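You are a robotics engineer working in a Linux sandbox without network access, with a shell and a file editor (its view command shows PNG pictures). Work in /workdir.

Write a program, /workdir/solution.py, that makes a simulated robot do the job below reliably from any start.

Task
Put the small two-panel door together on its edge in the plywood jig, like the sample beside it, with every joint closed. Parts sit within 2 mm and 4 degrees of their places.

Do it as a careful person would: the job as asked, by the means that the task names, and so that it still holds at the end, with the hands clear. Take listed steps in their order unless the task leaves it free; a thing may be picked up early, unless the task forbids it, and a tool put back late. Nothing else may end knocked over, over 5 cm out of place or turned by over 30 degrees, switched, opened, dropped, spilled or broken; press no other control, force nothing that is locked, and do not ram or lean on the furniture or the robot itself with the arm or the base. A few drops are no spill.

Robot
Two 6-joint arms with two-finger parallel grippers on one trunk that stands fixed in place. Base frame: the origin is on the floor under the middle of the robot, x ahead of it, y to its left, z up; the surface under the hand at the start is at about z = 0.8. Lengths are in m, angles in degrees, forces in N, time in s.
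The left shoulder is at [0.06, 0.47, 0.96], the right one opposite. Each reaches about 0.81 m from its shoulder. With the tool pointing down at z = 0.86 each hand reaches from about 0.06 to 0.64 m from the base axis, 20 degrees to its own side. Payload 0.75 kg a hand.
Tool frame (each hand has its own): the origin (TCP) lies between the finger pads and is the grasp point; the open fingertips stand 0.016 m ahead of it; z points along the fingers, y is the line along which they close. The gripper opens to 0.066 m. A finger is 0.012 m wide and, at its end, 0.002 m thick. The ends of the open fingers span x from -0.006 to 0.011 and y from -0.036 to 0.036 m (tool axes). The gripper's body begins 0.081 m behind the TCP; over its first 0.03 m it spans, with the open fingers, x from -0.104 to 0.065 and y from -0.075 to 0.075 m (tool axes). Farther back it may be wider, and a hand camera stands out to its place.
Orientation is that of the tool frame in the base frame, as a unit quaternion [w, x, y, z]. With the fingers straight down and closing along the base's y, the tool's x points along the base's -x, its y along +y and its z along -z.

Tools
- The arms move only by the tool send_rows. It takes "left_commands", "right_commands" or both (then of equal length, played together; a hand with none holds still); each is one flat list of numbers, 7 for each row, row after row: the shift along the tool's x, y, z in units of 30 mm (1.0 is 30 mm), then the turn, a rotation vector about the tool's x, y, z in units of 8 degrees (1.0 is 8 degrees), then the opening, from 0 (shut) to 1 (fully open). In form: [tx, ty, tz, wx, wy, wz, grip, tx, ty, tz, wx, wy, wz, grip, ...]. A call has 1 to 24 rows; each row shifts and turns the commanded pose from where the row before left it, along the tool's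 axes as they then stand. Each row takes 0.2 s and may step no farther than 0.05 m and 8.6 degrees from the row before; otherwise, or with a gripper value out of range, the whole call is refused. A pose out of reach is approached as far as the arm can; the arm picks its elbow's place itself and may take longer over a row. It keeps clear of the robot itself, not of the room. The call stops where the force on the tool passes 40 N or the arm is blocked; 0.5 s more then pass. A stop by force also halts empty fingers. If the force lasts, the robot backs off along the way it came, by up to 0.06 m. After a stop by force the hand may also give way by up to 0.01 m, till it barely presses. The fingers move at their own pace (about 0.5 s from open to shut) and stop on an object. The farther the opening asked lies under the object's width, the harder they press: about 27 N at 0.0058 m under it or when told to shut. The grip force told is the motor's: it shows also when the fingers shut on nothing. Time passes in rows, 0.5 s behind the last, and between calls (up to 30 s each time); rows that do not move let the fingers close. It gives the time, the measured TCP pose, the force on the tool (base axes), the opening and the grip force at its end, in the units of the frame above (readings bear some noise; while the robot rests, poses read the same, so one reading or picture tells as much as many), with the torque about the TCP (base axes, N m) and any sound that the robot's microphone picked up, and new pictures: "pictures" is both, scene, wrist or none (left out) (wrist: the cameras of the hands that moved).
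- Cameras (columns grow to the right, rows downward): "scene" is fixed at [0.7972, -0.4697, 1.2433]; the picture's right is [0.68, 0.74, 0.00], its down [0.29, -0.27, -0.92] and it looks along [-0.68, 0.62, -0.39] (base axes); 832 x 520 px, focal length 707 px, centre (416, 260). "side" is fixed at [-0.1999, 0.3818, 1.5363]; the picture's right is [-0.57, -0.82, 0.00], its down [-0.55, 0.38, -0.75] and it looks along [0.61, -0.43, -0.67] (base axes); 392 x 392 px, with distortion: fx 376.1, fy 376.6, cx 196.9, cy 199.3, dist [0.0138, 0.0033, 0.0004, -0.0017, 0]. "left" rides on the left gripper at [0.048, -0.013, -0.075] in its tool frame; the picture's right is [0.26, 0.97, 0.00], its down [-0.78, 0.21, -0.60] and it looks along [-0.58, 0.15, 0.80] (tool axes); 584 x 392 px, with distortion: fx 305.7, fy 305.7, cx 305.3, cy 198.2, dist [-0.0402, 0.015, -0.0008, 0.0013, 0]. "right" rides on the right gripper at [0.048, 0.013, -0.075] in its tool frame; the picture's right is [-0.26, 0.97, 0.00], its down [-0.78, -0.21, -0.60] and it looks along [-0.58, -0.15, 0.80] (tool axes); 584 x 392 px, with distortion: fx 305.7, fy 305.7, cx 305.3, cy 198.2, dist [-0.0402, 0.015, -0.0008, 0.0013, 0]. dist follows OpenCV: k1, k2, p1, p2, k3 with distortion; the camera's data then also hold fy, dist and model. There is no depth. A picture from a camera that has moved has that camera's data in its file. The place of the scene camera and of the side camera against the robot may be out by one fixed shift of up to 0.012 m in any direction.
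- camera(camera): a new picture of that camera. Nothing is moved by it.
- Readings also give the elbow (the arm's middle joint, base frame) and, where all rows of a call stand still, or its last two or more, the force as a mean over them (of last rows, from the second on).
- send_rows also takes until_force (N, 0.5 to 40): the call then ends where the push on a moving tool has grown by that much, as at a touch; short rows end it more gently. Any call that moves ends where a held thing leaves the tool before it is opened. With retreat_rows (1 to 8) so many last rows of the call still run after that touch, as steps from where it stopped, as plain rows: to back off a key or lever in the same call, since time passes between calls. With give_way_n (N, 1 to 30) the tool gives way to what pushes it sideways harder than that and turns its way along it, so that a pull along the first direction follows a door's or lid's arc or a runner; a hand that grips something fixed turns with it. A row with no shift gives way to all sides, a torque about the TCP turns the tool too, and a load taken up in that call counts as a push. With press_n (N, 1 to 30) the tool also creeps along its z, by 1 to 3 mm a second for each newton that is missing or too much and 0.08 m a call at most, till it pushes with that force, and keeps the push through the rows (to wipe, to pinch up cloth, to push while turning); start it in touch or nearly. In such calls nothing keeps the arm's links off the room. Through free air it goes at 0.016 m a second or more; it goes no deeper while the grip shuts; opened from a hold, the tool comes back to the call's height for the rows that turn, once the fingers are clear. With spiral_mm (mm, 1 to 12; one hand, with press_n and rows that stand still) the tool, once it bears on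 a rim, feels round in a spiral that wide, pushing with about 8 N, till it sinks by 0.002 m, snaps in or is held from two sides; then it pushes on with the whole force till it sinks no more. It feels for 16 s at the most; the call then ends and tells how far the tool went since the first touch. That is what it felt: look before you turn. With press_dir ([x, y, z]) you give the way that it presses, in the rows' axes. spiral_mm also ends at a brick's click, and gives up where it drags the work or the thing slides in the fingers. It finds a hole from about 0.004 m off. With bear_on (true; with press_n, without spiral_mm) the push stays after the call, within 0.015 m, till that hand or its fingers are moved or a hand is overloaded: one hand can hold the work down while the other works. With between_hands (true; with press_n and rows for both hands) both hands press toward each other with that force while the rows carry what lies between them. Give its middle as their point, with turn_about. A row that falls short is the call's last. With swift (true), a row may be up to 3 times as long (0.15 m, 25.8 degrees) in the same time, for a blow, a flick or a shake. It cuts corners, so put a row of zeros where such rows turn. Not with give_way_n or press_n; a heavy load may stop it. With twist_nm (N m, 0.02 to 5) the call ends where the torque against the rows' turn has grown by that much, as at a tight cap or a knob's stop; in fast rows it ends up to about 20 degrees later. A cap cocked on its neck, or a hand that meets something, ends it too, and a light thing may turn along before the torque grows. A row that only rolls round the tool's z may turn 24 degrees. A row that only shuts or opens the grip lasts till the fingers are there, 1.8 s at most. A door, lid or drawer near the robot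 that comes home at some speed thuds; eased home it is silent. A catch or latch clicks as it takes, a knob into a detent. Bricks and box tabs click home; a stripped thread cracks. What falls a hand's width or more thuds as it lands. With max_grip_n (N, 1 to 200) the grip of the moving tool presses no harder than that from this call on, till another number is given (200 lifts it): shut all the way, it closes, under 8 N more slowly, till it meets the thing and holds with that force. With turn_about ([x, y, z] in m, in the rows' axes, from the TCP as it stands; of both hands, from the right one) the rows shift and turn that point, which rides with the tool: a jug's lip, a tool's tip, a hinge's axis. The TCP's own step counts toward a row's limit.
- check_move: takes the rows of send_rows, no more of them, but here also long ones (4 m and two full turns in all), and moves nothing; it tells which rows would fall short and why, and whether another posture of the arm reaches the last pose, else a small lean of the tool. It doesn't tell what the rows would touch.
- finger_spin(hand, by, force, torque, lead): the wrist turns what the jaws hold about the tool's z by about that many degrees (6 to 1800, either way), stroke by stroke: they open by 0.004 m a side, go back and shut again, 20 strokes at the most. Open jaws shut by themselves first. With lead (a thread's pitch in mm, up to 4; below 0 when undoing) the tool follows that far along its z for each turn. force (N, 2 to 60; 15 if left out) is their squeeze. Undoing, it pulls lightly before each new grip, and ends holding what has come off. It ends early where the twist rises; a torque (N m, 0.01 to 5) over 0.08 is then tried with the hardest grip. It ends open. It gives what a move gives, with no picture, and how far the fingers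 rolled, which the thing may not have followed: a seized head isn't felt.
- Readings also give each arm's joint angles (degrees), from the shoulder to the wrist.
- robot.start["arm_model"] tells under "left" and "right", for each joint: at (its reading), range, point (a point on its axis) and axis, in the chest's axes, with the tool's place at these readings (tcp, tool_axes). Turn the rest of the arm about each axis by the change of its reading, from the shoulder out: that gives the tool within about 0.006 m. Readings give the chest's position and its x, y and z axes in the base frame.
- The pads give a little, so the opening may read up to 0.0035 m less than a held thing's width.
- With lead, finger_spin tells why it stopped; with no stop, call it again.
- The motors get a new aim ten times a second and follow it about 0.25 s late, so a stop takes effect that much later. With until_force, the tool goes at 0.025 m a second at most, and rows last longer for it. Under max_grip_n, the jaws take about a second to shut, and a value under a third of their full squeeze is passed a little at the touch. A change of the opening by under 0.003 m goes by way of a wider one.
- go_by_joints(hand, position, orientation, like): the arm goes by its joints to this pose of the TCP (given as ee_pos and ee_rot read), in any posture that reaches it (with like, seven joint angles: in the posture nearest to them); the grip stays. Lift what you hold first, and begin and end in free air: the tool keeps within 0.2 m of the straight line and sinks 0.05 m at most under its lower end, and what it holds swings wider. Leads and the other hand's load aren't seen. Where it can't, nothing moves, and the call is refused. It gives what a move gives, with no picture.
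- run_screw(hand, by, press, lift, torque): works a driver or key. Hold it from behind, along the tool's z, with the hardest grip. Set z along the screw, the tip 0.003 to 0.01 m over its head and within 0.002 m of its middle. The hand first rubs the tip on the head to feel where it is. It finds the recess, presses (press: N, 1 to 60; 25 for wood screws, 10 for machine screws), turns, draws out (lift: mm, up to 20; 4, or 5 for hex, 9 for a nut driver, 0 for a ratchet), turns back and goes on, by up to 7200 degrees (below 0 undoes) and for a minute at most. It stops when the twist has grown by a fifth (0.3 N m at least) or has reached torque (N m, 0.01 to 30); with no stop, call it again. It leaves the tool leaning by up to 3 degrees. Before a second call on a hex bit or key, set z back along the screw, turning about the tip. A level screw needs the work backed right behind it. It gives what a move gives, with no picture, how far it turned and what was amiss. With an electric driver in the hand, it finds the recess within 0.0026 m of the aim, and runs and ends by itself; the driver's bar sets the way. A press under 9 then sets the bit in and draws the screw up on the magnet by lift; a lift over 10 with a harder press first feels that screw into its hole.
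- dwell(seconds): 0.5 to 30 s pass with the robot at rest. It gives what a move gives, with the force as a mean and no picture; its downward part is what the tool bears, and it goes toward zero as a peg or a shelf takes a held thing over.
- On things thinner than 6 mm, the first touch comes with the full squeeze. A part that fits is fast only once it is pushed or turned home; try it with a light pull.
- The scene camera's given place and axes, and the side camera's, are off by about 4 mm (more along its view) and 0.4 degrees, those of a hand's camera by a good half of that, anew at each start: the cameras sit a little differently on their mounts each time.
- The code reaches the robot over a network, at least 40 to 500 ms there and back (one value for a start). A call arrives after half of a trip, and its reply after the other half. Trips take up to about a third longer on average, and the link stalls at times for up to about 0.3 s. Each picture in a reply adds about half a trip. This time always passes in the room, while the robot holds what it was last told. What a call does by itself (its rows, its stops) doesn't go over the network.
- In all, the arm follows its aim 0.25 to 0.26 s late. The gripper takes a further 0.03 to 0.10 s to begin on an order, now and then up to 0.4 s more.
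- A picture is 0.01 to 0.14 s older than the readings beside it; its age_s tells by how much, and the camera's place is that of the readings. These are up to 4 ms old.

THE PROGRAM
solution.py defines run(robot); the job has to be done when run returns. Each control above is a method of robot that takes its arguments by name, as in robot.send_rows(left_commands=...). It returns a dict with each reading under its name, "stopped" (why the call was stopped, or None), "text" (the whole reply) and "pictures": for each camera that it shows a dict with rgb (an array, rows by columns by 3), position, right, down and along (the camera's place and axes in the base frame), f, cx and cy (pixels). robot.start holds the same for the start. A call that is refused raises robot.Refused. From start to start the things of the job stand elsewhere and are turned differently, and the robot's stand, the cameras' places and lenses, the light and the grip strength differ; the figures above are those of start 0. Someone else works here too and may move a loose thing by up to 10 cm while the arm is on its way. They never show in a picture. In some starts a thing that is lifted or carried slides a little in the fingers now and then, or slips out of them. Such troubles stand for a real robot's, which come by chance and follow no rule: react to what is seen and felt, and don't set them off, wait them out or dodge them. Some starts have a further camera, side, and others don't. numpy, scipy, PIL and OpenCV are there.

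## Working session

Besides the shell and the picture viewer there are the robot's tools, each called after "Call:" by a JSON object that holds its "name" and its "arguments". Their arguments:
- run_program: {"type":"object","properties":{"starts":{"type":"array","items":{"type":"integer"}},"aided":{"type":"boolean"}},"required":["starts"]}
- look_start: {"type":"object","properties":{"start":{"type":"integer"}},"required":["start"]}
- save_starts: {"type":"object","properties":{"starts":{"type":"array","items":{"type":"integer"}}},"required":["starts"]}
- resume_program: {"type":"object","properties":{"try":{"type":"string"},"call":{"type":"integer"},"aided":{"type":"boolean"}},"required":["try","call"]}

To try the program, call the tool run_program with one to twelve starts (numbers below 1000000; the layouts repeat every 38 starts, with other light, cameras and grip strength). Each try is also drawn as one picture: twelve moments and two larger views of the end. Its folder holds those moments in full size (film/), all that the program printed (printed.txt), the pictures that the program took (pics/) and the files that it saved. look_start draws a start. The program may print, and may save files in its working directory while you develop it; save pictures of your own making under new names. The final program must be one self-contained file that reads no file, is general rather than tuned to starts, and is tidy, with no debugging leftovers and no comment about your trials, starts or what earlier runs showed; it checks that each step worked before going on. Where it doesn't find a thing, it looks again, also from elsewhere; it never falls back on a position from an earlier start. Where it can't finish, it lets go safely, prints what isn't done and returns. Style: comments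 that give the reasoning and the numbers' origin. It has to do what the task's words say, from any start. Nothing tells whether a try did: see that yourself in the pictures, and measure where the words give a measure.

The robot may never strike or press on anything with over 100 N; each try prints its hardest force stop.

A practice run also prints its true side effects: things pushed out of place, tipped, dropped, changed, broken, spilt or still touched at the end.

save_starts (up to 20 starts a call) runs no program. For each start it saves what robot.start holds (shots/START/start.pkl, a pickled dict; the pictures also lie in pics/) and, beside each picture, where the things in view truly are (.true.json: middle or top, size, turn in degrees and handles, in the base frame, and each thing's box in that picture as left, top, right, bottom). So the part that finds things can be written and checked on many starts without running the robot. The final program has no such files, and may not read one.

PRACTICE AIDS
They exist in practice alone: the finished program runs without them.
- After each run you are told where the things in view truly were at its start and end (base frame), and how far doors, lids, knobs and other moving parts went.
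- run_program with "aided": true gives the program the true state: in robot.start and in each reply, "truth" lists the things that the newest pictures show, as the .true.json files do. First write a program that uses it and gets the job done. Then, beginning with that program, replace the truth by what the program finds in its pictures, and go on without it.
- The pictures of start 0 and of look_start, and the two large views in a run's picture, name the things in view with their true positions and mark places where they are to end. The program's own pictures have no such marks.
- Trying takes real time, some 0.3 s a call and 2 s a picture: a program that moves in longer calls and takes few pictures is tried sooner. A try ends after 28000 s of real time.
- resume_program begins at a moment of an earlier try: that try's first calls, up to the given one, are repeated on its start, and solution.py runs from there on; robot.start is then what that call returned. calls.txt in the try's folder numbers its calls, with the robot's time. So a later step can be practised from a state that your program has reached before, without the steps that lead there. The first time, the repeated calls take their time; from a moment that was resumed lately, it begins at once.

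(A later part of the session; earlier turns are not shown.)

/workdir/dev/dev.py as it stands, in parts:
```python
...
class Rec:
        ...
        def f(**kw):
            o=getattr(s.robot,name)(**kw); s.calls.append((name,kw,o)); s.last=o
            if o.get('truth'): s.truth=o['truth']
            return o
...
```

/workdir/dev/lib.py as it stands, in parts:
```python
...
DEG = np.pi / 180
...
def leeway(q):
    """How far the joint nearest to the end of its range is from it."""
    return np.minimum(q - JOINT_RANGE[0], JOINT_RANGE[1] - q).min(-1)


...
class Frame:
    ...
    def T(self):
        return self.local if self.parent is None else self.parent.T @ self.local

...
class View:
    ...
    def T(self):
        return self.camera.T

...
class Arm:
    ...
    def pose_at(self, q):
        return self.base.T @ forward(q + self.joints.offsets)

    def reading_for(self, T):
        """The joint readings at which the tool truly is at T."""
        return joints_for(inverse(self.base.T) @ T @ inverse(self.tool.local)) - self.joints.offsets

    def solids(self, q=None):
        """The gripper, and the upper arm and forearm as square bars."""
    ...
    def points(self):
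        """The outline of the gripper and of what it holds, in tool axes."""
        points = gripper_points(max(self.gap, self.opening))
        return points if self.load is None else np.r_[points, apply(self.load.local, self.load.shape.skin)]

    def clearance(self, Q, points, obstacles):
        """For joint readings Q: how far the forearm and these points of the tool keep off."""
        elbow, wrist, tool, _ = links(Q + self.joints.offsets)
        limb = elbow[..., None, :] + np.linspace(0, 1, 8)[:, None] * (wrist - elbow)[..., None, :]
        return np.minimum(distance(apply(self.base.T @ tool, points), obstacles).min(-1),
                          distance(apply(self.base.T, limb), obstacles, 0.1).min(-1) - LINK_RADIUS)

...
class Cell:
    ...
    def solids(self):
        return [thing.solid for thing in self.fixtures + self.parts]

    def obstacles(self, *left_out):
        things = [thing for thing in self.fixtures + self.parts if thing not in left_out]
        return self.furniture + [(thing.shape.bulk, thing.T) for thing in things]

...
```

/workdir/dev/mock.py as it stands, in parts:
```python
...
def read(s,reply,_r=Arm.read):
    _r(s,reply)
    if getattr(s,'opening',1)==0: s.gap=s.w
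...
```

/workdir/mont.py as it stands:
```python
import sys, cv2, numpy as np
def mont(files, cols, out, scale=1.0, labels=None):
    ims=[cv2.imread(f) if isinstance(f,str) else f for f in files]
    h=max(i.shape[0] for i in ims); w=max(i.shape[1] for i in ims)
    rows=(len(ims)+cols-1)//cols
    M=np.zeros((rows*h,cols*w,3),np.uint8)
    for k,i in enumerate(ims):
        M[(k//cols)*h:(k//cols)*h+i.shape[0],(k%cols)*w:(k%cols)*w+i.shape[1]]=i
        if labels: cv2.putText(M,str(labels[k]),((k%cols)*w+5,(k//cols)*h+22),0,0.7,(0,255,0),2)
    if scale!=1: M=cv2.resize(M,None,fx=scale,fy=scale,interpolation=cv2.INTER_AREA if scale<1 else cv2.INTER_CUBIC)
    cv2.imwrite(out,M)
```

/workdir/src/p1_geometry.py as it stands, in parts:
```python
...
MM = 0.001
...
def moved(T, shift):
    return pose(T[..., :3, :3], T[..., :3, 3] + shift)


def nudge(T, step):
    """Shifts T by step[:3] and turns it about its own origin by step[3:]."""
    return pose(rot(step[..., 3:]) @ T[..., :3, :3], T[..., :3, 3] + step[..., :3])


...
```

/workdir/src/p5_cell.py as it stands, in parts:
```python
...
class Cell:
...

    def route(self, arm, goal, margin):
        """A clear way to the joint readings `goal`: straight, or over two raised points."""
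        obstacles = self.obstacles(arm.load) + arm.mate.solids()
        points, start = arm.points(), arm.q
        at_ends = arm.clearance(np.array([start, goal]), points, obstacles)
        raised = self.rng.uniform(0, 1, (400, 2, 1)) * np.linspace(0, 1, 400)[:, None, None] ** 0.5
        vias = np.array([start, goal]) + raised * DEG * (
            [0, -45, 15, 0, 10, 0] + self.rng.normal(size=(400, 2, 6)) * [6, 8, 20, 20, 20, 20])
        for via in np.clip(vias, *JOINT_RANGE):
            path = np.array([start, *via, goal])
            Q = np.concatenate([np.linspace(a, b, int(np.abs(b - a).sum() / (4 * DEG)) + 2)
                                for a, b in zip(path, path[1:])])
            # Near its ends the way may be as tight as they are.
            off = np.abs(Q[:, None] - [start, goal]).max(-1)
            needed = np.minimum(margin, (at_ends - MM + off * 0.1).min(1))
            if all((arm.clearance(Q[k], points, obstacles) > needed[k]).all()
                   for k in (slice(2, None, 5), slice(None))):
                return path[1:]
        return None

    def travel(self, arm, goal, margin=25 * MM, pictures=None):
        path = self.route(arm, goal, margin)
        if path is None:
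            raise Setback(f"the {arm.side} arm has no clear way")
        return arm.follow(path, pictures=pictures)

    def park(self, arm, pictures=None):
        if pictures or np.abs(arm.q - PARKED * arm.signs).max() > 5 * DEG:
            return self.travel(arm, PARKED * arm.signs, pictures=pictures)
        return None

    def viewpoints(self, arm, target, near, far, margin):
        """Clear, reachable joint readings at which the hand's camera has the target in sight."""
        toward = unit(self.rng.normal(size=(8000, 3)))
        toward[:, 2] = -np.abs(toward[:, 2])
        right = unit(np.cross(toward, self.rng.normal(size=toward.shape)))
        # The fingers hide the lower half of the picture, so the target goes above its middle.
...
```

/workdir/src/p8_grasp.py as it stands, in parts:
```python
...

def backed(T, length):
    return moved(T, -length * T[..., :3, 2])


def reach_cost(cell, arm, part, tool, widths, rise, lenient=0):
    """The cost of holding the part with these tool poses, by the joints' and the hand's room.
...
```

```bash
cd /workdir; cat src/p9_hands.py src/pa_job.py
```

```text
# --------------------------------------------------------------------------------------
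# Taking, handing over, putting in and letting go
# --------------------------------------------------------------------------------------

def slips(part):
    """How a part moves in the fingers: it slides along the pads, and above all it pivots."""
    pivot = np.r_[np.cross(EY, part.local[:3, 3] - PINCH), EY] * 3 * DEG
    return np.r_[np.diag(np.r_[MM, 0.3 * MM, MM, np.full(3, 0.7 * DEG)]), [pivot]]


def see_load(cell, arm, views, size=1.0):
    part = arm.load
    if arm.gap < arm.width - 4 * MM:
        raise Setback(f"the {part.name} has slipped out of the {arm.side} hand")
    return cell.track(part, views, slips(part) * size)


def close_on(cell, arm, part, G, width):
    """Brings the hand before the part, sees that it is there, and takes hold of it."""
    giver = arm.mate if arm.mate.load is part else None
    arm.opening = width + 2 * PLAY + 20 * MM
    views = cell.views(cell.travel(arm, arm.reading_for(backed(part.T @ G, APPROACH)), pictures="both"))
    if not (see_load(cell, giver, views) if giver else cell.track(part, views, spread(1, 1))):
        raise Setback(f"the {part.name} is not where it was")
    goal, arm.opening = part.T @ G, width + 2 * PLAY
    if np.linalg.norm(step_to(arm.T, backed(goal, APPROACH))[:3]) > 15 * MM:
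        raise Setback(f"the {part.name} has moved")
    arm.slide(backed(goal, 0.8 * APPROACH), goal, pace=8 * MM)
    # Off the middle, one finger would shove the part before the other meets it.
    if (np.abs(step_to(arm.T, goal)[:3] @ goal[:3, :3]) > np.array([2.5, 1.5, 2]) * MM).any():
        arm.slide(goal)
    trace("grasp", part, arm.side, step_to(arm.T, goal)[:3] @ goal[:3, :3] * 1000, goal[:3, 2], apply(G, PINCH[None]) * 1000, width)
    arm.set_fingers(0)
    if not -3.5 * MM < arm.gap - width < 3 * MM:
        let_go(arm, width)
        raise Setback(f"the {arm.side} hand missed the {part.name}")
    part.attach(arm.tool)
    part.fade(1, slips(part))
    arm.load, arm.width = part, width


def let_go(arm, width, pictures=None):
    arm.load = None
    arm.set_fingers(width + 2 * PLAY)
    return arm.slide(backed(arm.T, APPROACH), pace=8 * MM, pictures=pictures)


def pick_up(cell, arm, part, G, width, rise):
    cell.park(arm.mate)
    close_on(cell, arm, part, G, width)
    see_load(cell, arm, cell.views(arm.slide(moved(arm.T, rise * EZ), pictures="both")))


def hand_over(cell, giver, taking):
    """Passes the load to the other hand, which takes one of the grasps `taking`."""
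    part, taker = giver.load, giver.mate
    cost = taking.costs + apart_cost(inverse(part.local), giver.width, taking)
    for k in np.argsort(cost)[:min(12, np.isfinite(cost).sum())]:
        place = meeting(cell, giver, part, taking.poses[k])
        if place is not None:
            break
    else:
        raise Setback(f"the hands find no way to pass the {part.name}")
    cell.park(taker)
    cell.travel(giver, place)
    close_on(cell, taker, part, taking.poses[k], taking.widths[k])
    let_go(giver, giver.width)
    cell.park(giver)
    see_load(cell, taker, cell.look(taker))


def put_down(cell, arm):
    """Lays the load on a free patch of the bench: a rail flat, a stile on its edge."""
    part, count, rng = arm.load, 1500, cell.rng
    up = EZ if part.shape is STILE else EY
    face = rot(np.cross(up, EZ) * np.pi / 2) @ HALF_TURNS[rng.integers(4, size=count), :3, :3]
    T = pose(rot(rng.uniform(0, 2 * np.pi, (count, 1)) * EZ) @ face,
             rng.uniform((0.24, -0.55, 0), (0.5, 0.2, 0), (count, 3)) + (BENCH + part.shape.half @ up) * EZ)
    room = distance(apply(moved(T, 0.1 * MM * EZ), part.shape.skin), cell.obstacles(part)[1:]).min(1)
    edge = apply(T, part.shape.corners)[..., 0].min(1) - 0.2
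    T, room = T[np.minimum(room, edge) > 10 * MM], room[np.minimum(room, edge) > 10 * MM]
    # A leaning part is held askew, and may be let go from a little above the bench.
    for above in (0, 5 * MM, 12 * MM) if len(T) else ():
        tool = moved(T, above * EZ) @ inverse(part.local)
        cost = reach_cost(cell, arm, part, tool, np.full(len(T), arm.width), 40 * MM) + 4 * np.exp(-room / (15 * MM))
        if np.isfinite(cost.min()):
            break
    else:
        raise Setback(f"the {arm.side} hand finds no place for the {part.name}")
    goal = tool[cost.argmin()]
    cell.travel(arm, arm.reading_for(moved(goal, 40 * MM * EZ)))
    arm.slide(moved(goal, -2 * MM * EZ), pace=8 * MM, free=False)
    part.put(T[cost.argmin()], spread(1, 1))
    if not cell.track(part, cell.views(let_go(arm, arm.width, "both")), spread(2, 2)):
        raise Setback(f"the {part.name} is not where it was put down")


class Insertion:
    """Puts the load into its place, which has half a millimetre of play and a small lead-in.

    The joints stick and slip by a millimetre or so. So the part is lined up just above each
    opening until it happens to be right, and then lowered by the shoulder alone: the other
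    joints stay stuck, and the part lands where it was aimed.
    """

    def __init__(self, cell, arm, seat, goal, neighbours):
        self.cell, self.arm, self.part = cell, arm, arm.load
        self.seat, self.goal, self.neighbours = seat, goal, neighbours
        # The two lower corners, which have to find the openings.
        half = self.part.shape.half
        self.tips = np.array([[x, 0, -np.sign(goal()[2, 2]) * half[2]] for x in (-seat.span, seat.span)])

    def offsets(self):
        """Where the tips are against their final places."""
        return apply(self.part.T, self.tips) - apply(self.goal(), self.tips)

    def height(self):
        return self.offsets()[:, 2].mean()

    def tool_at(self, height, shift=0):
        return moved(self.goal(), height * EZ + shift) @ inverse(self.part.local)

    def see(self, views, size=1.0):
        for part in self.neighbours:
            self.cell.track(part, views, spread(0.15, 0.2))
        found = see_load(self.cell, self.arm, views, size)
        trace("see", self.part, self.offsets().ravel() * 1000, self.doubt() * 1000)
        return found

    def doubt(self):
        """How well the tips' sideways place against the jig is known."""
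        J = np.array([(self.part.jacobian(at) - self.cell.fixtures[0].jacobian(at))[:2]
                      for at in apply(self.part.T, self.tips)]).reshape(4, -1)
        return np.sqrt(np.diag(J @ self.cell.belief.P @ J.T).max())

    def call_observer(self):
        """Has the other hand look at the tips, from close by and from across the scene camera's view."""
        cell, observer = self.cell, self.arm.mate
        tips = apply(self.part.T, self.tips)
        Q = cell.viewpoints(observer, tips.mean(0), 0.15, 0.32, 35 * MM)[:120]
        eyes = (observer.pose_at(Q) @ observer.camera.local)[:, :3, 3]
        solids = cell.solids() + self.arm.solids()
        marks = apply(self.part.T, self.part.shape.corners)
        across = unit(np.cross(tips.mean(0) - cell.scene.T[:3, 3], EZ))
        worth = [(cast(eye, marks - eye, solids)[0] > 0.9).mean() / np.linalg.norm(eye - tips.mean(0))
                 * (0.5 + abs(unit(eye - tips.mean(0)) @ across)) for eye in eyes]
        for k in np.argsort(worth)[:-4:-1]:
            if (path := cell.route(observer, Q[k], 25 * MM)) is not None:
                observer.follow(path)
                return True
        return False

    def enter(self, level, shift):
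        """Lines the tips up over the opening at that height, and tries whether they go in."""
        arm = self.arm
        shoulder = arm.base.T[:3, 3]
        swing = np.cross(arm.base.T[:3, :3] @ links(arm.q + arm.joints.offsets)[3][1],
                         apply(self.goal(), self.tips).mean(0) + level * EZ - shoulder)
        drift = swing / -swing[2] * [1, 1, 0]
        for tolerance in np.array([0.6, 0.7, 0.9, 1.2, np.inf]) * MM:
            offsets = self.offsets()
            above = offsets[:, 2:] - level
            miss = np.abs(offsets + drift * (above + MM) - shift)[:, :2].max()
            if miss < tolerance and (tolerance == np.inf or above.max() < 9 * MM):
                break
            arm.slide(self.tool_at(level + 4.5 * MM, shift - drift * 5.5 * MM), pace=6 * MM)
        # Eight millimetres too far make about 4 N, too little to turn the part in the fingers.
        arm.follow([arm.q + np.eye(6)[1] * (above.mean() + 8 * MM) / -swing[2]], 4 * MM, free=False)
        trace("peck", self.part, level * 1000, tolerance * 1000, miss * 1000, above.ravel() * 1000, (self.height() - level) * 1000)
        return self.height() < level - 2.5 * MM

    def push_home(self):
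        """Lowers the part in steps that press with 10 N at most, and jiggles it where it catches."""
        arm, stalls = self.arm, 0
        for _ in range(12):
            height = self.height()
            if height < MM or stalls > 2:
                break
            target = max(height - 22 * MM, -5 * MM)
            arm.slide(self.tool_at(target), pace=5 * MM, free=False)
            if self.height() > max(target + 7 * MM, MM):
                stalls += 1
                target = self.height() - 8 * MM
                sways = [way * size * (1.5 + stalls) * MM for way in (EX, EY) for size in (1, -1)]
                arm.slide(*[self.tool_at(target, sway) for sway in sways + [0]], pace=4 * MM, free=False)
            trace("push", self.part, target * 1000, self.offsets().ravel() * 1000, stalls)

    def is_in(self):
        """Whether the pictures show both tips so far in that the part can be let go."""
        arm = self.arm
        arms = [arm, arm.mate][:1 + self.observed]
        found, offsets = self.see(self.cell.look(*arms)), self.offsets()
        return found and offsets[:, 2].max() < self.seat.safe and np.abs(offsets[:, :2]).max() < 3 * MM

    observed = False

    def run(self):
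        arm, cell, top = self.arm, self.cell, self.seat.levels[0]
        cell.park(arm.mate)
        reply = cell.travel(arm, arm.reading_for(self.tool_at(top + 16 * MM)), pictures="both")
        found = self.see(cell.views(reply))
        for attempt in range(10):
            if not self.observed and (self.doubt() > 0.5 * MM or attempt >= 2 or not found):
                self.observed = self.call_observer()
                found = self.see(cell.look(arm, arm.mate), 0.3 if found else 1)
            if not found:
                raise Setback(f"the {self.part.name} is not to be made out in the hand")
            # Should the pictures be out by the same amount each time, chance makes up for it.
            shift = cell.rng.normal(size=3) * [1, 1, 0] * 0.15 * MM * min(attempt, 5)
            if all(self.enter(level, shift) for level in self.seat.levels):
                self.push_home()
                if self.is_in():
                    return
            arm.slide(moved(arm.T, max(top + 7 * MM - self.offsets()[:, 2].min(), 5 * MM) * EZ), pace=6 * MM)
            found = self.see(cell.look(*[arm, arm.mate][:1 + self.observed]))
        raise Setback(f"the {self.part.name} does not go in")


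# --------------------------------------------------------------------------------------
# The job
# --------------------------------------------------------------------------------------

# A part's place in the jig's axes. Parts go in by stages. `levels` are the heights over the
# place at which the part meets an opening, with tips `span` to either side of its middle;
# less than `safe` above the place it cannot fall over any more.
Seat = collections.namedtuple("Seat", "name stage shape turn x z levels span safe")
SEATS = [Seat(name, stage, shape, turn, x * MM, z * MM, tuple(np.multiply(levels, MM)), span * MM, safe * MM)
         for name, stage, shape, turn, x, z, levels, span, safe in (
             ("bottom stile", 0, STILE, 0, 0, 29.5, (15.6,), 125, 9),
             ("cross rail", 1, CROSS_RAIL, 0, 0, 97, (19,), 9, 7),
             ("left rail", 1, END_RAIL, 3, 112.5, 97, (19,), 9, 7),
             ("right rail", 1, END_RAIL, 0, -112.5, 97, (19,), 9, 7),
             ("left panel", 2, PANEL, 0, 56, 96.5, (127, 108), 45, 12),
             ("right panel", 2, PANEL, 0, -56, 96.5, (127, 108), 45, 12),
             ("top stile", 3, STILE, 1, 0, 164.5, (19,), 112, 9))]
LIFT = 45 * MM
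# What a handover costs in the units of the grasp costs.
HANDOVER = 3.0


def misfit(part, T):
    """The step from the pose T, or the like pose nearest to the part, to the part."""
    return min((step_to(T @ turn, part.T) for turn in SYMMETRIES[part.shape]),
               key=lambda step: np.linalg.norm(step[3:]))


class Job:
    def __init__(self, robot):
        self.cell, self.lost = Cell(robot), []

    # ---- What lies where

    def begin(self):
        cell = self.cell
        set_up(cell)
        kinds = [("stile", STILE_BLANK)] * 2 + [("rail", RAIL_BLANK)] * 3
        self.lost = [Thing(cell.belief, name, blank, np.eye(4), spread(0, 0)) for name, blank in kinds]
        # The panels are looked for in the two slots of their rack first.
        for y in (-28 * MM, 28 * MM):
            slot = cell.fixtures[1].T @ pose(p=(0, y, 61.5 * MM))
            cell.parts.append(Thing(cell.belief, "panel", PANEL, slot, spread(5, 1)))

    def take_stock(self):
        """Looks the whole bench over: checks the known parts, and searches for the others."""
        cell = self.cell
        views = survey(cell, whole_bench(cell))
        for part in list(cell.parts):
            if not cell.track(part, views, spread(1, 1)):
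                cell.parts.remove(part)
                self.lost.append(part)
        find_parts(cell, views, self.lost)
        if self.lost:
            raise Setback("not to be found: " + ", ".join(part.name for part in self.lost))
        self.read_grooves(views)
        for _ in range(6):
            arm, q = groove_viewpoint(cell, sort_parts(cell.parts))
            if arm is None:
                break
            cell.park(arm.mate)
            views = cell.views(cell.travel(arm, q, pictures="wrist"))
            for part in cell.parts:
                cell.match(part, [(view, part) for view in views], part.shape.least)
            self.read_grooves(views)
        sort_parts(cell.parts)
        trace("stock", cell.parts)

    def read_grooves(self, views):
        for part in self.cell.parts:
            if part.blank is not PANEL:
                weigh_grooves(self.cell, part, views)

    def place_of(self, seat):
        """The seat's pose; the door stands where the bottom stile has come to lie in the jig."""
        base = self.cell.fixtures[0].T
        if seat.stage and (stile := self.occupant(SEATS[0])):
            base = nudge(base, misfit(stile, self.place_of(SEATS[0])) * [1, 1, 0, 0, 0, 1])
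        return base @ pose(p=(seat.x, 0, seat.z)) @ HALF_TURNS[seat.turn]

    def occupant(self, seat):
        """The part that is in the seat, if not yet home then at least safely begun."""
        for part in self.cell.parts:
            if part.shape is seat.shape and part.parent is None:
                step = np.abs(misfit(part, self.place_of(seat)))
                if step[:2].max() < 5 * MM and step[2] < seat.safe and step[3:].max() < 5 * DEG:
                    return part
        return None

    def gap(self, seat):
        """How far the seat's part stands proud of its place, at the higher end."""
        step = misfit(self.occupant(seat), self.place_of(seat))
        return step[2] + abs(step[3:] @ self.place_of(seat)[:3, 1]) * seat.span

    def loose_parts(self):
        seated = [self.occupant(seat) for seat in SEATS]
        return [part for part in self.cell.parts if part not in seated]

    def in_the_way(self, part, T, rise):
        """The loose parts that the part would meet on its way up from the pose T."""
        swept = [(part.shape.bulk, moved(T, height * EZ)) for height in np.arange(5 * MM, rise, 8 * MM)]
        margin = -MM if T is part.local else 3 * MM
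        return [other for other in self.loose_parts() if other is not part
                and distance(apply(other.T, other.shape.skin), swept).min() < margin]

    # ---- Choosing what to do

    def lift_for(self, part):
        """Enough to get the part out of whatever it stands in."""
        jig = self.cell.fixtures[0].T
        inside = part.shape is PANEL and np.abs(apply(inverse(jig), part.T[None, :3, 3])[0, :2] / [0.13, 0.02]).max() < 1
        return 135 * MM if inside else LIFT

    def taking_costs(self, arm, part, lenient=0):
        choice = grasps(part.shape)
        return reach_cost(self.cell, arm, part, part.T @ choice.poses, choice.widths, self.lift_for(part), lenient)

    def placing_costs(self, arm, part, seat, choice, lenient=0):
        """For each of the part's like poses in the seat, and each grasp."""
        return np.array([reach_cost(self.cell, arm, part, self.place_of(seat) @ turn @ choice.poses,
                                    choice.widths, seat.levels[0] + 16 * MM, lenient)
                         for turn in SYMMETRIES[part.shape]])

    def onward(self, arm, part, seat):
        """Grasps for the arm to take the part over with: such as place it, else such as pass it back."""
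        choice = grasps(part.shape)
        placing = self.placing_costs(arm, part, seat, choice).min(0)
        return Grasps(*map(np.concatenate, zip(some(choice, choice.costs + placing, 200, self.cell.rng),
                                               some(choice, choice.costs + 8, 100, self.cell.rng))))

    def best_start(self, part, seat, lenient):
        """The cheapest way to pick the part up for the seat: its cost, the arm and the grasp."""
        choice, best = grasps(part.shape), (np.inf, None, None, None)
        taking = {arm: choice.costs + self.taking_costs(arm, part, lenient) for arm in self.cell.arms}
        for arm, cost in taking.items():
            cost = cost + (self.placing_costs(arm, part, seat, choice).min(0) if seat else 0)
            if cost.min() < best[0]:
                best = cost.min(), arm, choice.poses[cost.argmin()], choice.widths[cost.argmin()]
        for arm, cost in taking.items():
            if seat and cost.min() + HANDOVER + 0.5 < best[0]:
                onward = self.onward(arm.mate, part, seat)
                for G, width, first in zip(*some(choice, cost, 14, self.cell.rng)):
                    total = first + HANDOVER + min(20, (onward.costs + apart_cost(G, width, onward)).min())
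                    if total < best[0]:
                        best = total, arm, G, width
        return best

    def advance(self, seats):
        """Fills one of these seats, or clears the way for it."""
        cell, loose = self.cell, self.loose_parts()
        for lenient in (0, 2):
            options = []
            for seat, part in itertools.product(seats, loose):
                if part.shape is seat.shape:
                    blocking = self.in_the_way(part, part.local, LIFT) \
                        + self.in_the_way(part, self.place_of(seat), seat.levels[0] + 30 * MM)
                    cell.parts = [other for other in cell.parts if other not in blocking]
                    cost, *start = self.best_start(part, seat, lenient)
                    cell.parts += blocking
                    options.append((cost + 4 * len(blocking), seat, part, start, blocking))
            cost, seat, part, (arm, G, width), blocking = min(options, key=lambda option: option[0])
            if np.isfinite(cost):
                break
        else:
            # No hand gets at it; the part that lies nearest may be what hinders it.
            blocking = sorted((other for other in loose if other is not part),
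                              key=lambda other: distance(apply(other.T, other.shape.skin), [part.solid], 1).min())[:1]
        trace("plan", seat.name, part, cost, arm and arm.side, blocking)
        if blocking:
            self.set_aside(max(blocking, key=lambda other: other.T[2, 3]))
        elif arm is None:
            raise Setback(f"no hand gets at the {part.name}")
        else:
            pick_up(cell, arm, part, G, width, self.lift_for(part))
            self.deliver(arm, seat)

    # ---- Doing it

    def set_aside(self, part):
        _, arm, G, width = min((self.best_start(part, None, lenient) for lenient in (0, 2)), key=lambda start: start[0])
        if arm is None:
            raise Setback(f"no hand gets at the {part.name}")
        pick_up(self.cell, arm, part, G, width, self.lift_for(part))
        put_down(self.cell, arm)

    def deliver(self, arm, seat):
        cell, part = self.cell, arm.load
        for _ in range(4):
            held = Grasps(inverse(part.local)[None], np.array([arm.width]), None)
            costs = self.placing_costs(arm, part, seat, held, lenient=2)[:, 0]
            trace("deliver", arm.side, costs)
            if np.isfinite(costs.min()):
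                break
            hand_over(cell, arm, self.onward(arm.mate, part, seat))
            arm = arm.mate
        else:
            raise Setback(f"no hand can bring the {part.name} to its place")
        turn = SYMMETRIES[part.shape][costs.argmin()]
        neighbours = [self.occupant(other) for other in SEATS if other.stage == min(seat.stage - 1, 1)]
        Insertion(cell, arm, seat, lambda: self.place_of(seat) @ turn, [n for n in neighbours if n]).run()
        part.put(self.place_of(seat) @ turn, spread(0.5, 0.5))
        views = cell.views(let_go(arm, arm.width, "both"))
        if not cell.track(part, views, spread(1, 1)) or self.occupant(seat) is not part:
            raise Setback(f"the {seat.name} has not stayed in its place")
        trace("placed", seat.name, part, self.gap(seat) * 1000)

    def tidy_up(self):
        """Frees the hands after a setback; what they hold is put down, not dropped."""
        cell = self.cell
        for arm in cell.arms:
            if arm.load and arm.gap < arm.width - 4 * MM:
                cell.parts.remove(arm.load)
                self.lost.append(arm.load)
                arm.load = None
            if arm.load:
                put_down(cell, arm)
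        for arm in cell.arms:
            arm.opening = OPEN if arm.clearance(arm.q, gripper_points(OPEN), cell.obstacles()) > 8 * MM else arm.opening

    def run(self):
        self.begin()
        unsure = True
        for _ in range(30):
            try:
                if unsure:
                    self.tidy_up()
                    self.take_stock()
                    unsure = False
                empty = [seat for seat in SEATS if self.occupant(seat) is None]
                if not empty:
                    break
                self.advance([seat for seat in empty if seat.stage == empty[0].stage])
            except Setback as setback:
                print(setback)
                trace("SETBACK", setback)
                unsure = True
        for arm in self.cell.arms:
            self.cell.park(arm)


def run(robot):
    Job(robot).run()
```

```bash
cd /workdir; cat dev/dev.py dev/stub.py dev/mock.py dev/t10.py dev/sv.py solution.py build.py
```

```text
"""Development helpers: recording, truth, drawing."""
import pickle, numpy as np, cv2, sys, time
np.set_printoptions(linewidth=220,suppress=True,precision=2)
sys.path.insert(0,'/workdir')
from mont import mont
import lib
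from lib import *
U=np.array([1e3,1e3,1e3,57.3,57.3,57.3])
def log(*a): print(*a,file=open('log.txt','a'))
import os, threading
def watchdog(seconds):
    def stop(): log('WATCHDOG'); os._exit(3)
    t=threading.Timer(seconds,stop); t.daemon=True; t.start()
class Rec:
    def __init__(s,robot,limit=600): watchdog(limit); s.robot=robot; s.start=robot.start; s.calls=[]; s.Refused=robot.Refused; s.truth=robot.start.get('truth')
    def __getattr__(s,name):
        def f(**kw):
            o=getattr(s.robot,name)(**kw); s.calls.append((name,kw,o)); s.last=o
            if o.get('truth'): s.truth=o['truth']
            return o
        return f
    def save(s): pickle.dump((s.start,s.calls),open('rec.pkl','wb'))
KIND={'door stile':STILE,'end rail':END_RAIL,'cross rail':CROSS_RAIL,'raised panel':PANEL,'sample door':SAMPLE}
def tpose(t): return pose(rot(t['yaw']*DEG*EZ)@rot(t['tilt']*DEG*EX),t['centre'])
def truth_things(bl,truth):
    x,y,_=[t for t in truth if t['name']=='sample door'][0]['centre']; R=rot(90*DEG*EZ); flat=np.array([2*MM,2*MM,0,0,0,.5*DEG])
    fx=[Thing(bl,'jig',JIG,pose(R,[x-.045,y-.3,.8]),flat*0),Thing(bl,'prack',PANEL_RACK,pose(R,[x-.135,y-.05,.8]),flat),Thing(bl,'rrack',RAIL_RACK,pose(p=[x-.09,y-.535,.8]),flat),Thing(bl,'sample',SAMPLE,pose(R,[x,y,.8]),flat)]
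    parts=[Thing(bl,t['name'],KIND[t['name']],tpose(t),spread(1,1)) for t in truth if t['name'] in KIND and t['name']!='sample door']
    return fx,parts
def draw(view,rgb,things,scale=2,solids=None,hidden=True):
    im=rgb[...,::-1].copy()
    if hidden: im[view.hidden,0]=np.minimum(im[view.hidden,0],200)+40
    im=cv2.resize(im,None,fx=scale,fy=scale,interpolation=cv2.INTER_CUBIC); solids=solids or [t.solid for t in things]
    for t in things:
        for p in view.outline(t.shape,t.T,solids,4)[2]: dot(im,p,scale)
    return im
def dot(im,p,scale,c=(0,255,0),r=6): cv2.circle(im,tuple(np.round(((p+.5)*scale-.5)*8).astype(int)),r,c,-1,cv2.LINE_AA,3)
def seeded(robot,cls=None,views=5):
    """cell with things from the truth, arms calibrated"""
    c=(cls or Cell)(robot); c.fixtures,c.parts=truth_things(c.belief,robot.start['truth']); j=c.fixtures[0].T[:3,3]
    c.furniture.append((np.array([box((102,600),(-231,415),(0,31)),box((120,200),(-785,-245),(0,34)),box((235,600),2000,(0,150))]),pose(p=j)))
    for n in('scene','left','right'):
        v=c.view(n,robot.start['pictures'][n]); log(n,c.match(v.camera,[(v,t) for t in c.fixtures],.65))
    for a in c.arms: c.park(a)
    for a in c.arms:
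        seen=[a.q]
        for k in range(views):
            Q=c.viewpoints(a,j+[0,0.05*(1 if a.side=='left' else -1),0.03],0.22,0.35,0.049)
            q=Q[np.argmax(np.linalg.norm(Q[:,None]-np.array(seen),axis=-1).min(1))]; seen.append(q)
            c.travel(a,q,margin=0.045); v=c.look(a)
            log(a.side,len(Q),q/DEG,'err',(a.q-q)/DEG,'bias',a.bias/DEG)
            for p in c.parts: c.track(p,v,spread(0,0))
        c.park(a)
    return c
def tr(robot,thing):
    ts=[t for t in robot.truth if t['name']==thing.name]
    if not ts: return None
    t=min(ts,key=lambda t:np.linalg.norm(t['centre']-thing.T[:3,3])); return t['centre'],t['yaw'],t['tilt'],t['foot_top_z']
def est(thing):
    T=thing.T; return T[:3,3].round(4).tolist(),round(np.degrees(np.arctan2(T[1,0],T[0,0])),1),round(np.degrees(np.arccos(T[2,2])),1)
"""Kinematic stand-in for smoke tests: python stub.py START"""
import sys,os; sys.path.insert(0,'/workdir'); from dev import *
class Stub:
    Refused=RuntimeError
    def __init__(s,n):
        s.start=pickle.load(open(f'/workdir/shots/{n}/start.pkl','rb')); s.o=dict(s.start); s.n=0; s.t=0
    def camera(s,camera): return s.start
    def send_rows(s,pictures=None,**kw):
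        s.n+=1; s.o=dict(s.o,stopped=None,text=''); s.t+=1+.2*max(len(v)//7 for v in kw.values())
        s.o['pictures']={h:s.start['pictures'][h] for h in ('left','right') if pictures and h+'_commands' in kw}|({'scene':s.start['pictures']['scene']} if pictures=='both' else {})
        for h,y in(('left',.47),('right',-.47)):
            T=pose(Rotation.from_quat(np.roll(s.o[h+'_ee_rot'],-1)).as_matrix(),s.o[h+'_ee_pos'])
            for r in np.reshape(kw.get(h+'_commands',[]),(-1,7)):
                assert np.linalg.norm(r[:3])*30<=50 and np.linalg.norm(r[3:6])*8<=8.6,r
                T=T@pose(rot(r[3:6]*8*DEG),r[:3]*.03); s.o[h+'_finger_gap']=r[6]*OPEN
            s.o[h+'_ee_pos']=T[:3,3]; s.o[h+'_ee_rot']=np.roll(Rotation.from_matrix(T[:3,:3]).as_quat(),1)
            s.o[h+'_joint angles']=np.insert(joints_for(moved(T,[-.06,-y,-.96]))/DEG*([-1,1,1,-1,1,-1] if y>0 else 1),2,0)
        return s.o
if __name__=='__main__':
    os.makedirs('/tmp/stub',exist_ok=True); os.chdir('/tmp/stub'); import solution; r=Stub(sys.argv[1]); solution.run(r); print('calls',r.n,'t',r.t)
"""Logic and planning test with vision switched off: python mock.py STARTS"""
import os; os.environ['OPENBLAS_NUM_THREADS']='1'
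from dev import *
from stub import Stub
V_='-v' in sys.argv
def fmt(w):
    if isinstance(w,Thing): return w.name
    if isinstance(w,list): return str([fmt(x) for x in w])
    return '%.2f'%w if isinstance(w,float) else str(w)
lib.trace=lambda *a:(V_ or a[0] in('plan','deliver','SETBACK')) and print('  ',*map(fmt,a))
Cell.views=lambda s,r,least=0:[]; Cell.track=lambda *a:True; Insertion.doubt=lambda s:0.0006
_sf=Arm.set_fingers
def read(s,reply,_r=Arm.read):
    _r(s,reply)
    if getattr(s,'opening',1)==0: s.gap=s.w
Arm.read=read
_c=lib.close_on
def close_on(cell,arm,part,G,w): arm.w=w-.0007; _c(cell,arm,part,G,w)
lib.close_on=close_on
lib.SAG*=0; lib.FRICTION*=0
for n in [a for a in sys.argv[1:] if a!='-v']:
    c,V,off=pickle.load(open(f'/tmp/found{n}.pkl','rb')); r=Stub(n); c.robot=r; c.spare=itertools.cycle(c.spare)
    for a in c.arms: a.robot=r; a.read(r.start); a.guess_aim(spread(0,0)); a.doubt*=0
    for p in c.parts: p.blank=p.shape={'stile':STILE_BLANK,'rail':RAIL_BLANK,'panel':PANEL}[p.name]
    for p in c.parts[2:]:
        G=tpose(p.truth); k=2 if p.name=='stile' else 0; s=p.T[:3,k]@G[:3,k]
        p.grooves=np.array([9.,9.]) if p.truth['name']=='cross rail' else np.array([9.,-9.])*np.sign(s)
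    sort_parts(c.parts); j=Job.__new__(Job); j.cell=c; j.lost=[]; j.begin=lambda:0; cnt=[0]
    def stock():
        cnt[0]+=1
        if cnt[0]>3: raise KeyboardInterrupt
    j.take_stock=stock; t0=time.process_time(); print('start',n)
    try: j.run()
    except KeyboardInterrupt: pass
    print(' done',[bool(j.occupant(s)) for s in SEATS].count(True),'calls',r.n,'t %.0f cpu %.0f'%(r.t,time.process_time()-t0),flush=True)
import os; os.environ['OPENBLAS_NUM_THREADS']='1'
from sv import *
rows=[]
for n in sys.argv[1:]:
    c,V,truth=load(n)
    for v in V: v.bench_light=170
    mk=lambda name,s:Thing(c.belief,name,s,np.eye(4),spread(0,0))
    for y in(-.028,.028):
        p=mk('panel',PANEL); p.put(c.fixtures[1].T@pose(p=[0,y,.0615]),spread(1.5,1.5)); c.parts.append(p)
    ps=[round(c.match(p,[(v,p) for v in V],.6),2) for p in c.parts]
    wanted=[mk('stile',STILE_BLANK) for _ in range(2)]+[mk('rail',RAIL_BLANK) for _ in range(3)]
    lib.trace=lambda *a:0; find_parts(c,V,wanted)
    tj=[t for t in truth if 'panel' in t['name']]; off=np.r_[c.fixtures[0].T[:2,3]-[np.mean([t['centre'][0] for t in tj])+.09,tj[0]['centre'][1]-.25],0]
    for p in c.parts[2:]:
        t=min(truth,key=lambda t:np.linalg.norm(p.T[:3,3]-off-t['centre'])); G=tpose(t)
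        def tr_(tag,part,side,name,width,ratio,cnt,facing):
            has=(p.T[:3,2]@G[:3,2]*side>0) if p.name=='stile' else (t['name']=='cross rail' or p.T[:3,0]@G[:3,0]*side>0)
            rows.append((int(n),c.parts.index(p),side,has,name=='scene',width,ratio,cnt,facing))
        lib.trace=tr_; weigh_grooves(c,p,V); p.truth=t
    for v in V: v.__dict__.pop('to_edge',None)
    c.spare=[next(c.spare) for _ in range(16)]; pickle.dump((c,V,off),open(f'/tmp/found{n}.pkl','wb'))
np.save(f'/tmp/g{sys.argv[1]}.npy',np.array(rows,float))
from dev import *
import glob
def load(n):
    f=sorted(glob.glob(f'/workdir/runs/*_start{n}/survey.pkl'))[-1]
    c,V,t0,ts=pickle.load(open(f,'rb')); c.spare=itertools.cycle(c.spare)
    truth={}
    for tl in [t0]+ts:
        for t in tl or []:
            if t['name'] in KIND and t['name']!='sample door': truth[(t['name'],tuple(np.round(t['centre'],2)))]=t
    out=[]
    for t in truth.values():
        if not any(o['name']==t['name'] and np.linalg.norm(np.subtract(o['centre'],t['centre']))<.004 for o in out): out.append(t)
    return c,V,out
if __name__=='__main__':
    c,V,T=load(sys.argv[1]); mont([draw(v,v.rgb,c.fixtures,1,hidden=False) for v in V[:9]],3,'/workdir/v/a.jpg',0.9)
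import sys; sys.path.insert(0,'/workdir/dev')
from dev import *
def run(robot):
    robot=Rec(robot,420); t0=time.process_time()
    _v=Cell.view
    def view(s,name,picture):
        v=_v(s,name,picture); v.rgb=picture['rgb']; v.name=name; return v
    Cell.view=view
    _f=Arm.follow
    def follow(a,path,*k,**kw):
        o=_f(a,path,*k,**kw); log(a.side,o.get('t'),'q',path[-1]/DEG,'err',(a.q-path[-1])/DEG); return o
    Arm.follow=follow
    c=Cell(robot); set_up(c); V=survey(c,whole_bench(c))
    log('shares',[round(getattr(v,'share',0),2) for v in V],'cpu',time.process_time()-t0)
    for a in c.arms: log('trim',a.trim[:6]*U,a.trim[6:12]/DEG,a.trim[12:]); a.robot=None
    c.robot=None; c.spare=[next(c.spare) for _ in range(16)]
    for v in V: v.__dict__.pop('to_edge',None)
    pickle.dump((c,V,robot.start.get('truth'),[o.get('truth') for _,_,o in robot.calls]),open('survey.pkl','wb'))
"""build.py [parts...] -> concatenates src parts into dev/lib.py"""
import glob
src=''.join(open(f).read() for f in sorted(glob.glob('/workdir/src/p*.py')))
open('/workdir/dev/lib.py','w').write(src)
```

View /workdir/start0/pics/000_scene.png

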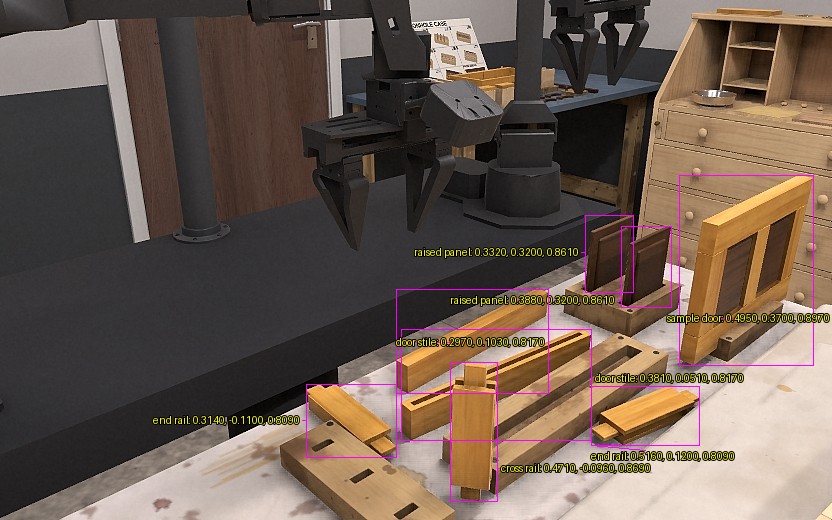

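```bash
cd /workdir/dev; ls /tmp/found*.pkl; cat > /tmp/dbg.py <<'E'
import sys; sys.argv=['mock.py']+sys.argv[1:]
sys.path.insert(0,'/workdir/dev')
from dev import *
_r=Cell.route
def route(s,arm,goal,margin):
    p=_r(s,arm,goal,margin)
    if p is None:
        import traceback; print([f.name for f in traceback.extract_stack()][2:])
        ob=s.obstacles(arm.load); pts=arm.points()
        print('q',arm.q/DEG,'goal',goal/DEG,'mate',arm.mate.q/DEG,'T',arm.T[:3,3],arm.T[:3,2])
        for nm,q in(('start',arm.q),('goal',goal)):
            print(nm,[round(float(arm.clearance(q,pts,[o]))*1000) for o in ob+arm.mate.solids()])
    return p
Cell.route=route
exec(open('/workdir/dev/mock.py').read())
E
timeout 500 python /tmp/dbg.py 0 37 11 2>&1 | cut -c1-220
```

```text
/tmp/found0.pkl
/tmp/found1.pkl
/tmp/found11.pkl
/tmp/found2.pkl
/tmp/found21.pkl
/tmp/found22.pkl
/tmp/found3.pkl
/tmp/found37.pkl
/tmp/found4.pkl
/tmp/found5.pkl
/tmp/found7.pkl
/tmp/found9.pkl
start 0
   plan bottom stile stile 0.56 left []
   deliver left [0.49 0.2 ]
   plan cross rail rail 0.45 left []
   deliver left [ inf  inf  inf 0.24]
   plan right rail rail 1.90 right []
   deliver right [0.76  inf]
   plan left rail rail 10.68 left []
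   deliver left [2.04  inf]
   plan left panel panel 0.45 left []
['run', 'advance', 'pick_up', 'close_on', 'close_on', 'travel', 'route']
q [ -61.33   28.2   126.3   109.46   72.86 -155.84] goal [ -36.61    2.85  112.4     9.95   75.32 -131.76] mate [ -9.9  -25.01  94.92  -0.07 100.03   0.11] T [0.4  0.18 0.9 ] [ 0.99  0.   -0.13]
start [45, 50, 50, 49, 50, 50, 50, 16, 48, 13, 20, 50, 50, 50, 50, 50]
goal [50, 50, 50, 50, 50, 50, 26, 19, 50, 50, 50, 50, 50, 50, 50, 50]
the left arm has no clear way
   SETBACK the left arm has no clear way
   plan left panel panel 0.45 left []
['run', 'advance', 'pick_up', 'close_on', 'close_on', 'travel', 'route']
q [ -61.33   28.2   126.3   109.46   72.86 -155.84] goal [ -36.61    2.85  112.4     9.95   75.32 -131.76] mate [ -9.9  -25.01  94.92  -0.07 100.03   0.11] T [0.4  0.18 0.9 ] [ 0.99  0.   -0.13]
start [45, 50, 50, 49, 50, 50, 50, 16, 48, 13, 20, 50, 50, 50, 50, 50]
goal [50, 50, 50, 50, 50, 50, 26, 19, 50, 50, 50, 50, 50, 50, 50, 50]
the left arm has no clear way
   SETBACK the left arm has no clear way
   plan left panel panel 0.45 left []
['run', 'advance', 'pick_up', 'close_on', 'close_on', 'travel', 'route']
q [ -61.33   28.2   126.3   109.46   72.86 -155.84] goal [ -36.61    2.85  112.4     9.95   75.32 -131.76] mate [ -9.9  -25.01  94.92  -0.07 100.03   0.11] T [0.4  0.18 0.9 ] [ 0.99  0.   -0.13]
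start [45, 50, 50, 49, 50, 50, 50, 16, 48, 13, 20, 50, 50, 50, 50, 50]
goal [50, 50, 50, 50, 50, 50, 26, 19, 50, 50, 50, 50, 50, 50, 50, 50]
the left arm has no clear way
   SETBACK the left arm has no clear way
 done 4 calls 65 t 194 cpu 33
start 37
   plan bottom stile stile 0.56 right []
   deliver right [0.21 0.2 ]
   plan cross rail rail 0.14 right []
   deliver right [0.04  inf  inf  inf]
   plan left rail rail 0.61 right []
   deliver right [0.17  inf]
   plan right rail rail 2.22 right []
['run', 'advance', 'pick_up', 'park', 'travel', 'route']
q [ -82.27   53.05   60.91   68.29   78.87 -109.94] goal [ 10. -25.  95.  -0. 100.  -0.] mate [  57.94   39.18   57.5   -34.48   64.43 -111.86] T [ 0.31 -0.05  0.88] [ 0.88  0.09 -0.46]
start [44, 50, 50, 50, 50, 50, 50, 50, 45, 50, 50, 50, 50, 26, 50, 45]
goal [50, 50, 50, 50, 50, 50, 50, 50, 50, 50, 50, 50, 50, 50, 50, 50]
the left arm has no clear way
   SETBACK the left arm has no clear way
   plan right rail rail 2.22 right []
['run', 'advance', 'pick_up', 'park', 'travel', 'route']
q [ -82.27   53.05   60.91   68.29   78.87 -109.94] goal [ 10. -25.  95.  -0. 100.  -0.] mate [  57.94   39.18   57.5   -34.48   64.43 -111.86] T [ 0.31 -0.05  0.88] [ 0.88  0.09 -0.46]
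start [44, 50, 50, 50, 50, 50, 50, 50, 45, 50, 50, 50, 50, 26, 50, 45]
goal [50, 50, 50, 50, 50, 50, 50, 50, 50, 50, 50, 50, 50, 50, 50, 50]
the left arm has no clear way
   SETBACK the left arm has no clear way
   plan right rail rail 2.22 right []
['run', 'advance', 'pick_up', 'park', 'travel', 'route']
q [ -82.27   53.05   60.91   68.29   78.87 -109.94] goal [ 10. -25.  95.  -0. 100.  -0.] mate [  57.94   39.18   57.5   -34.48   64.43 -111.86] T [ 0.31 -0.05  0.88] [ 0.88  0.09 -0.46]
start [44, 50, 50, 50, 50, 50, 50, 50, 45, 50, 50, 50, 50, 26, 50, 45]
goal [50, 50, 50, 50, 50, 50, 50, 50, 50, 50, 50, 50, 50, 50, 50, 50]
the left arm has no clear way
   SETBACK the left arm has no clear way
 done 3 calls 50 t 152 cpu 23
start 11
   plan bottom stile stile 0.68 left []
   deliver left [0.31  inf]
   plan cross rail rail 0.86 right []
   deliver right [ inf 0.52  inf  inf]
   plan right rail rail 2.07 right []
   deliver right [ inf 1.05]
   plan left rail rail 5.89 left []
   deliver left [ inf 1.09]
   plan left panel panel 1.00 left []
   deliver left [ inf  inf  inf 0.81]
   plan right panel panel 4.77 left []
   deliver left [inf inf inf inf]
['run', 'advance', 'deliver', 'hand_over', 'close_on', 'close_on', 'travel', 'route']
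q [ -9.97 -25.05  94.98   0.02  99.99   0.  ] goal [  26.62   39.43   98.38   76.21   97.97 -142.14] mate [-75.29  15.25 105.14  66.82  20.29 -76.33] T [ 0.3  -0.51  1.17] [ 0.22  0.05 -0.97]
start [50, 50, 50, 50, 50, 50, 50, 50, 50, 50, 50, 50, 50, 50, 50, 50]
goal [50, 50, 50, 50, 39, 50, 19, 50, 50, 50, 50, 50, 50, 50, 50, 50]
the right arm has no clear way
   SETBACK the right arm has no clear way
the left hand finds no place for the panel
   SETBACK the left hand finds no place for the panel
the left hand finds no place for the panel
   SETBACK the left hand finds no place for the panel
the left hand finds no place for the panel
   SETBACK the left hand finds no place for the panel
the left hand finds no place for the panel
   SETBACK the left hand finds no place for the panel
the left hand finds no place for the panel
   SETBACK the left hand finds no place for the panel
the left hand finds no place for the panel
   SETBACK the left hand finds no place for the panel
the left hand finds no place for the panel
   SETBACK the left hand finds no place for the panel
the left hand finds no place for the panel
   SETBACK the left hand finds no place for the panel
the left hand finds no place for the panel
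   SETBACK the left hand finds no place for the panel
the left hand finds no place for the panel
   SETBACK the left hand finds no place for the panel
the left hand finds no place for the panel
   SETBACK the left hand finds no place for the panel
the left hand finds no place for the panel
   SETBACK the left hand finds no place for the panel
the left hand finds no place for the panel
   SETBACK the left hand finds no place for the panel
the left hand finds no place for the panel
   SETBACK the left hand finds no place for the panel
the left hand finds no place for the panel
   SETBACK the left hand finds no place for the panel
the left hand finds no place for the panel
   SETBACK the left hand finds no place for the panel
the left hand finds no place for the panel
   SETBACK the left hand finds no place for the panel
the left hand finds no place for the panel
   SETBACK the left hand finds no place for the panel
the left hand finds no place for the panel
   SETBACK the left hand finds no place for the panel
the left hand finds no place for the panel
   SETBACK the left hand finds no place for the panel
the left hand finds no place for the panel
   SETBACK the left hand finds no place for the panel
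the left hand finds no place for the panel
   SETBACK the left hand finds no place for the panel
the left hand finds no place for the panel
   SETBACK the left hand finds no place for the panel
the left hand finds no place for the panel
   SETBACK the left hand finds no place for the panel
 done 5 calls 100 t 305 cpu 29
```

```bash
cd /workdir; python - <<'E'
s=open('src/p5_cell.py').read()
a=s.index('    def route(self'); b=s.index('    def travel(')
new='''    def route(self, arm, goal, margin):
        """A clear way to the joint readings `goal`, by random trees grown from both its ends."""
        obstacles = self.obstacles(arm.load) + arm.mate.solids()
        points, ends, rng = arm.points(), np.array([arm.q, goal]), self.rng
        at_ends = arm.clearance(ends, points, obstacles)

        def clear(a, b):
            Q = np.linspace(a, b, int(np.abs(b - a).sum() / (4 * DEG)) + 2)
            # Near its ends the way may be as tight as they are.
            growth = np.abs(Q[:, None] - ends).max(-1) * 0.1 * strict ** 2
            needed = np.minimum(margin * strict, (at_ends - MM + growth).min(1))
            return all((arm.clearance(Q[k], points, obstacles) > needed[k]).all()
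                       for k in (slice(2, None, 5), slice(None)))

        trees = [[[end]] for end in ends]
        for n, strict in enumerate(np.linspace(1, 0.4, 900)):
            tree, way = trees[n % 2], trees[n % 2][rng.integers(len(trees[n % 2]))]
            # Steps lead mostly up or back from the work: of the tool as it is, or of the joints.
            T, size = arm.pose_at(way[-1]), rng.random() * (n > 0)
            if rng.random() < 0.6:
                q = arm.reading_for(backed(moved(T, size * rng.normal((0, 0, 0.1), 0.04)), size * rng.uniform(0, 0.08)))
            else:
                q = way[-1] + size * rng.normal([0, -25, 5, 0, 5, 0], [12, 15, 20, 25, 20, 25]) * DEG
            if n and (leeway(q) < 0 or not clear(way[-1], q)):
                continue
            tree.append(way + [q] if n else way)
            other = min(trees[1 - n % 2], key=lambda way: np.abs(way[-1] - q).sum() * rng.uniform(1, 2))
            if clear(tree[-1][-1], other[-1]):
                path = (tree[-1] + other[::-1])[::1 - 2 * (n % 2)]
                for k in range(len(path) - 2, 0, -1):
                    if clear(path[k - 1], path[k + 1]):
                        del path[k]
                return path[1:]
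        return None

'''
s=s[:a]+new+s[b:]
open('src/p5_cell.py','w').write(s)
s=open('src/p8_grasp.py').read()
s=s.replace('''def backed(T, length):
    return moved(T, -length * T[..., :3, 2])


''','')
open('src/p8_grasp.py','w').write(s)
s=open('src/p1_geometry.py').read()
s=s.replace('''def nudge(T, step):''','''def backed(T, length):
    return moved(T, -length * T[..., :3, 2])


def nudge(T, step):''')
open('src/p1_geometry.py','w').write(s)
E
python build.py; cd dev; (timeout 500 python /tmp/dbg.py 0 37 2>&1 | cut -c1-220 > /tmp/o1 &  timeout 500 python /tmp/dbg.py 11 21 2>&1 | cut -c1-220 >/tmp/o2; wait); cat /tmp/o1 /tmp/o2 | head -80
```

```text
start 0
   plan bottom stile stile 0.56 left []
   deliver left [0.49 0.2 ]
   plan cross rail rail 0.45 left []
   deliver left [ inf  inf  inf 0.24]
   plan right rail rail 1.90 right []
   deliver right [0.76  inf]
   plan left rail rail 10.68 left []
   deliver left [2.05  inf]
   plan left panel panel 0.45 left []
   deliver left [ inf  inf  inf 0.31]
   plan right panel panel 2.09 left []
   deliver left [ inf  inf  inf 1.38]
   plan top stile stile 0.17 left []
   deliver left [0.11  inf]
 done 7 calls 137 t 423 cpu 25
start 37
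   plan bottom stile stile 0.56 right []
   deliver right [0.21 0.2 ]
   plan cross rail rail 0.14 right []
   deliver right [0.04  inf  inf  inf]
   plan left rail rail 0.61 right []
   deliver right [0.17  inf]
   plan right rail rail 2.22 right []
   deliver right [1.49  inf]
   plan right panel panel 1.10 right []
   deliver right [0.73  inf  inf  inf]
   plan left panel panel 5.28 left []
   deliver left [inf inf inf inf]
   deliver right [ inf  inf 1.47  inf]
   plan top stile stile 0.20 right []
   deliver right [0.11  inf]
 done 7 calls 144 t 455 cpu 24
start 11
   plan bottom stile stile 0.68 left []
   deliver left [0.31  inf]
   plan cross rail rail 0.86 right []
   deliver right [ inf 0.52  inf  inf]
   plan right rail rail 2.07 right []
   deliver right [ inf 1.05]
   plan left rail rail 5.89 left []
   deliver left [ inf 1.09]
   plan left panel panel 1.00 left []
   deliver left [ inf  inf  inf 0.81]
   plan right panel panel 4.77 left []
   deliver left [inf inf inf inf]
   deliver right [ inf 1.26  inf  inf]
   plan top stile stile 0.32 left []
   deliver left [0.23  inf]
 done 7 calls 144 t 445 cpu 29
start 21
   plan bottom stile stile 4.51 left ['rail']
   plan bottom stile stile 0.51 left []
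   deliver left [0.33 0.19]
   plan right rail rail 1.22 right []
   deliver right [0.55  inf]
   plan cross rail rail 1.36 right []
   deliver right [ inf  inf  inf 0.67]
   plan left rail rail 7.71 right []
   deliver right [inf inf]
   deliver left [ inf 0.05]
   plan left panel panel 0.40 left []
   deliver left [ inf  inf  inf 0.27]
   plan right panel panel 1.80 left []
   deliver left [ inf  inf  inf 1.08]
   plan top stile stile 0.16 left []
   deliver left [0.07  inf]
 done 7 calls 154 t 475 cpu 30
```

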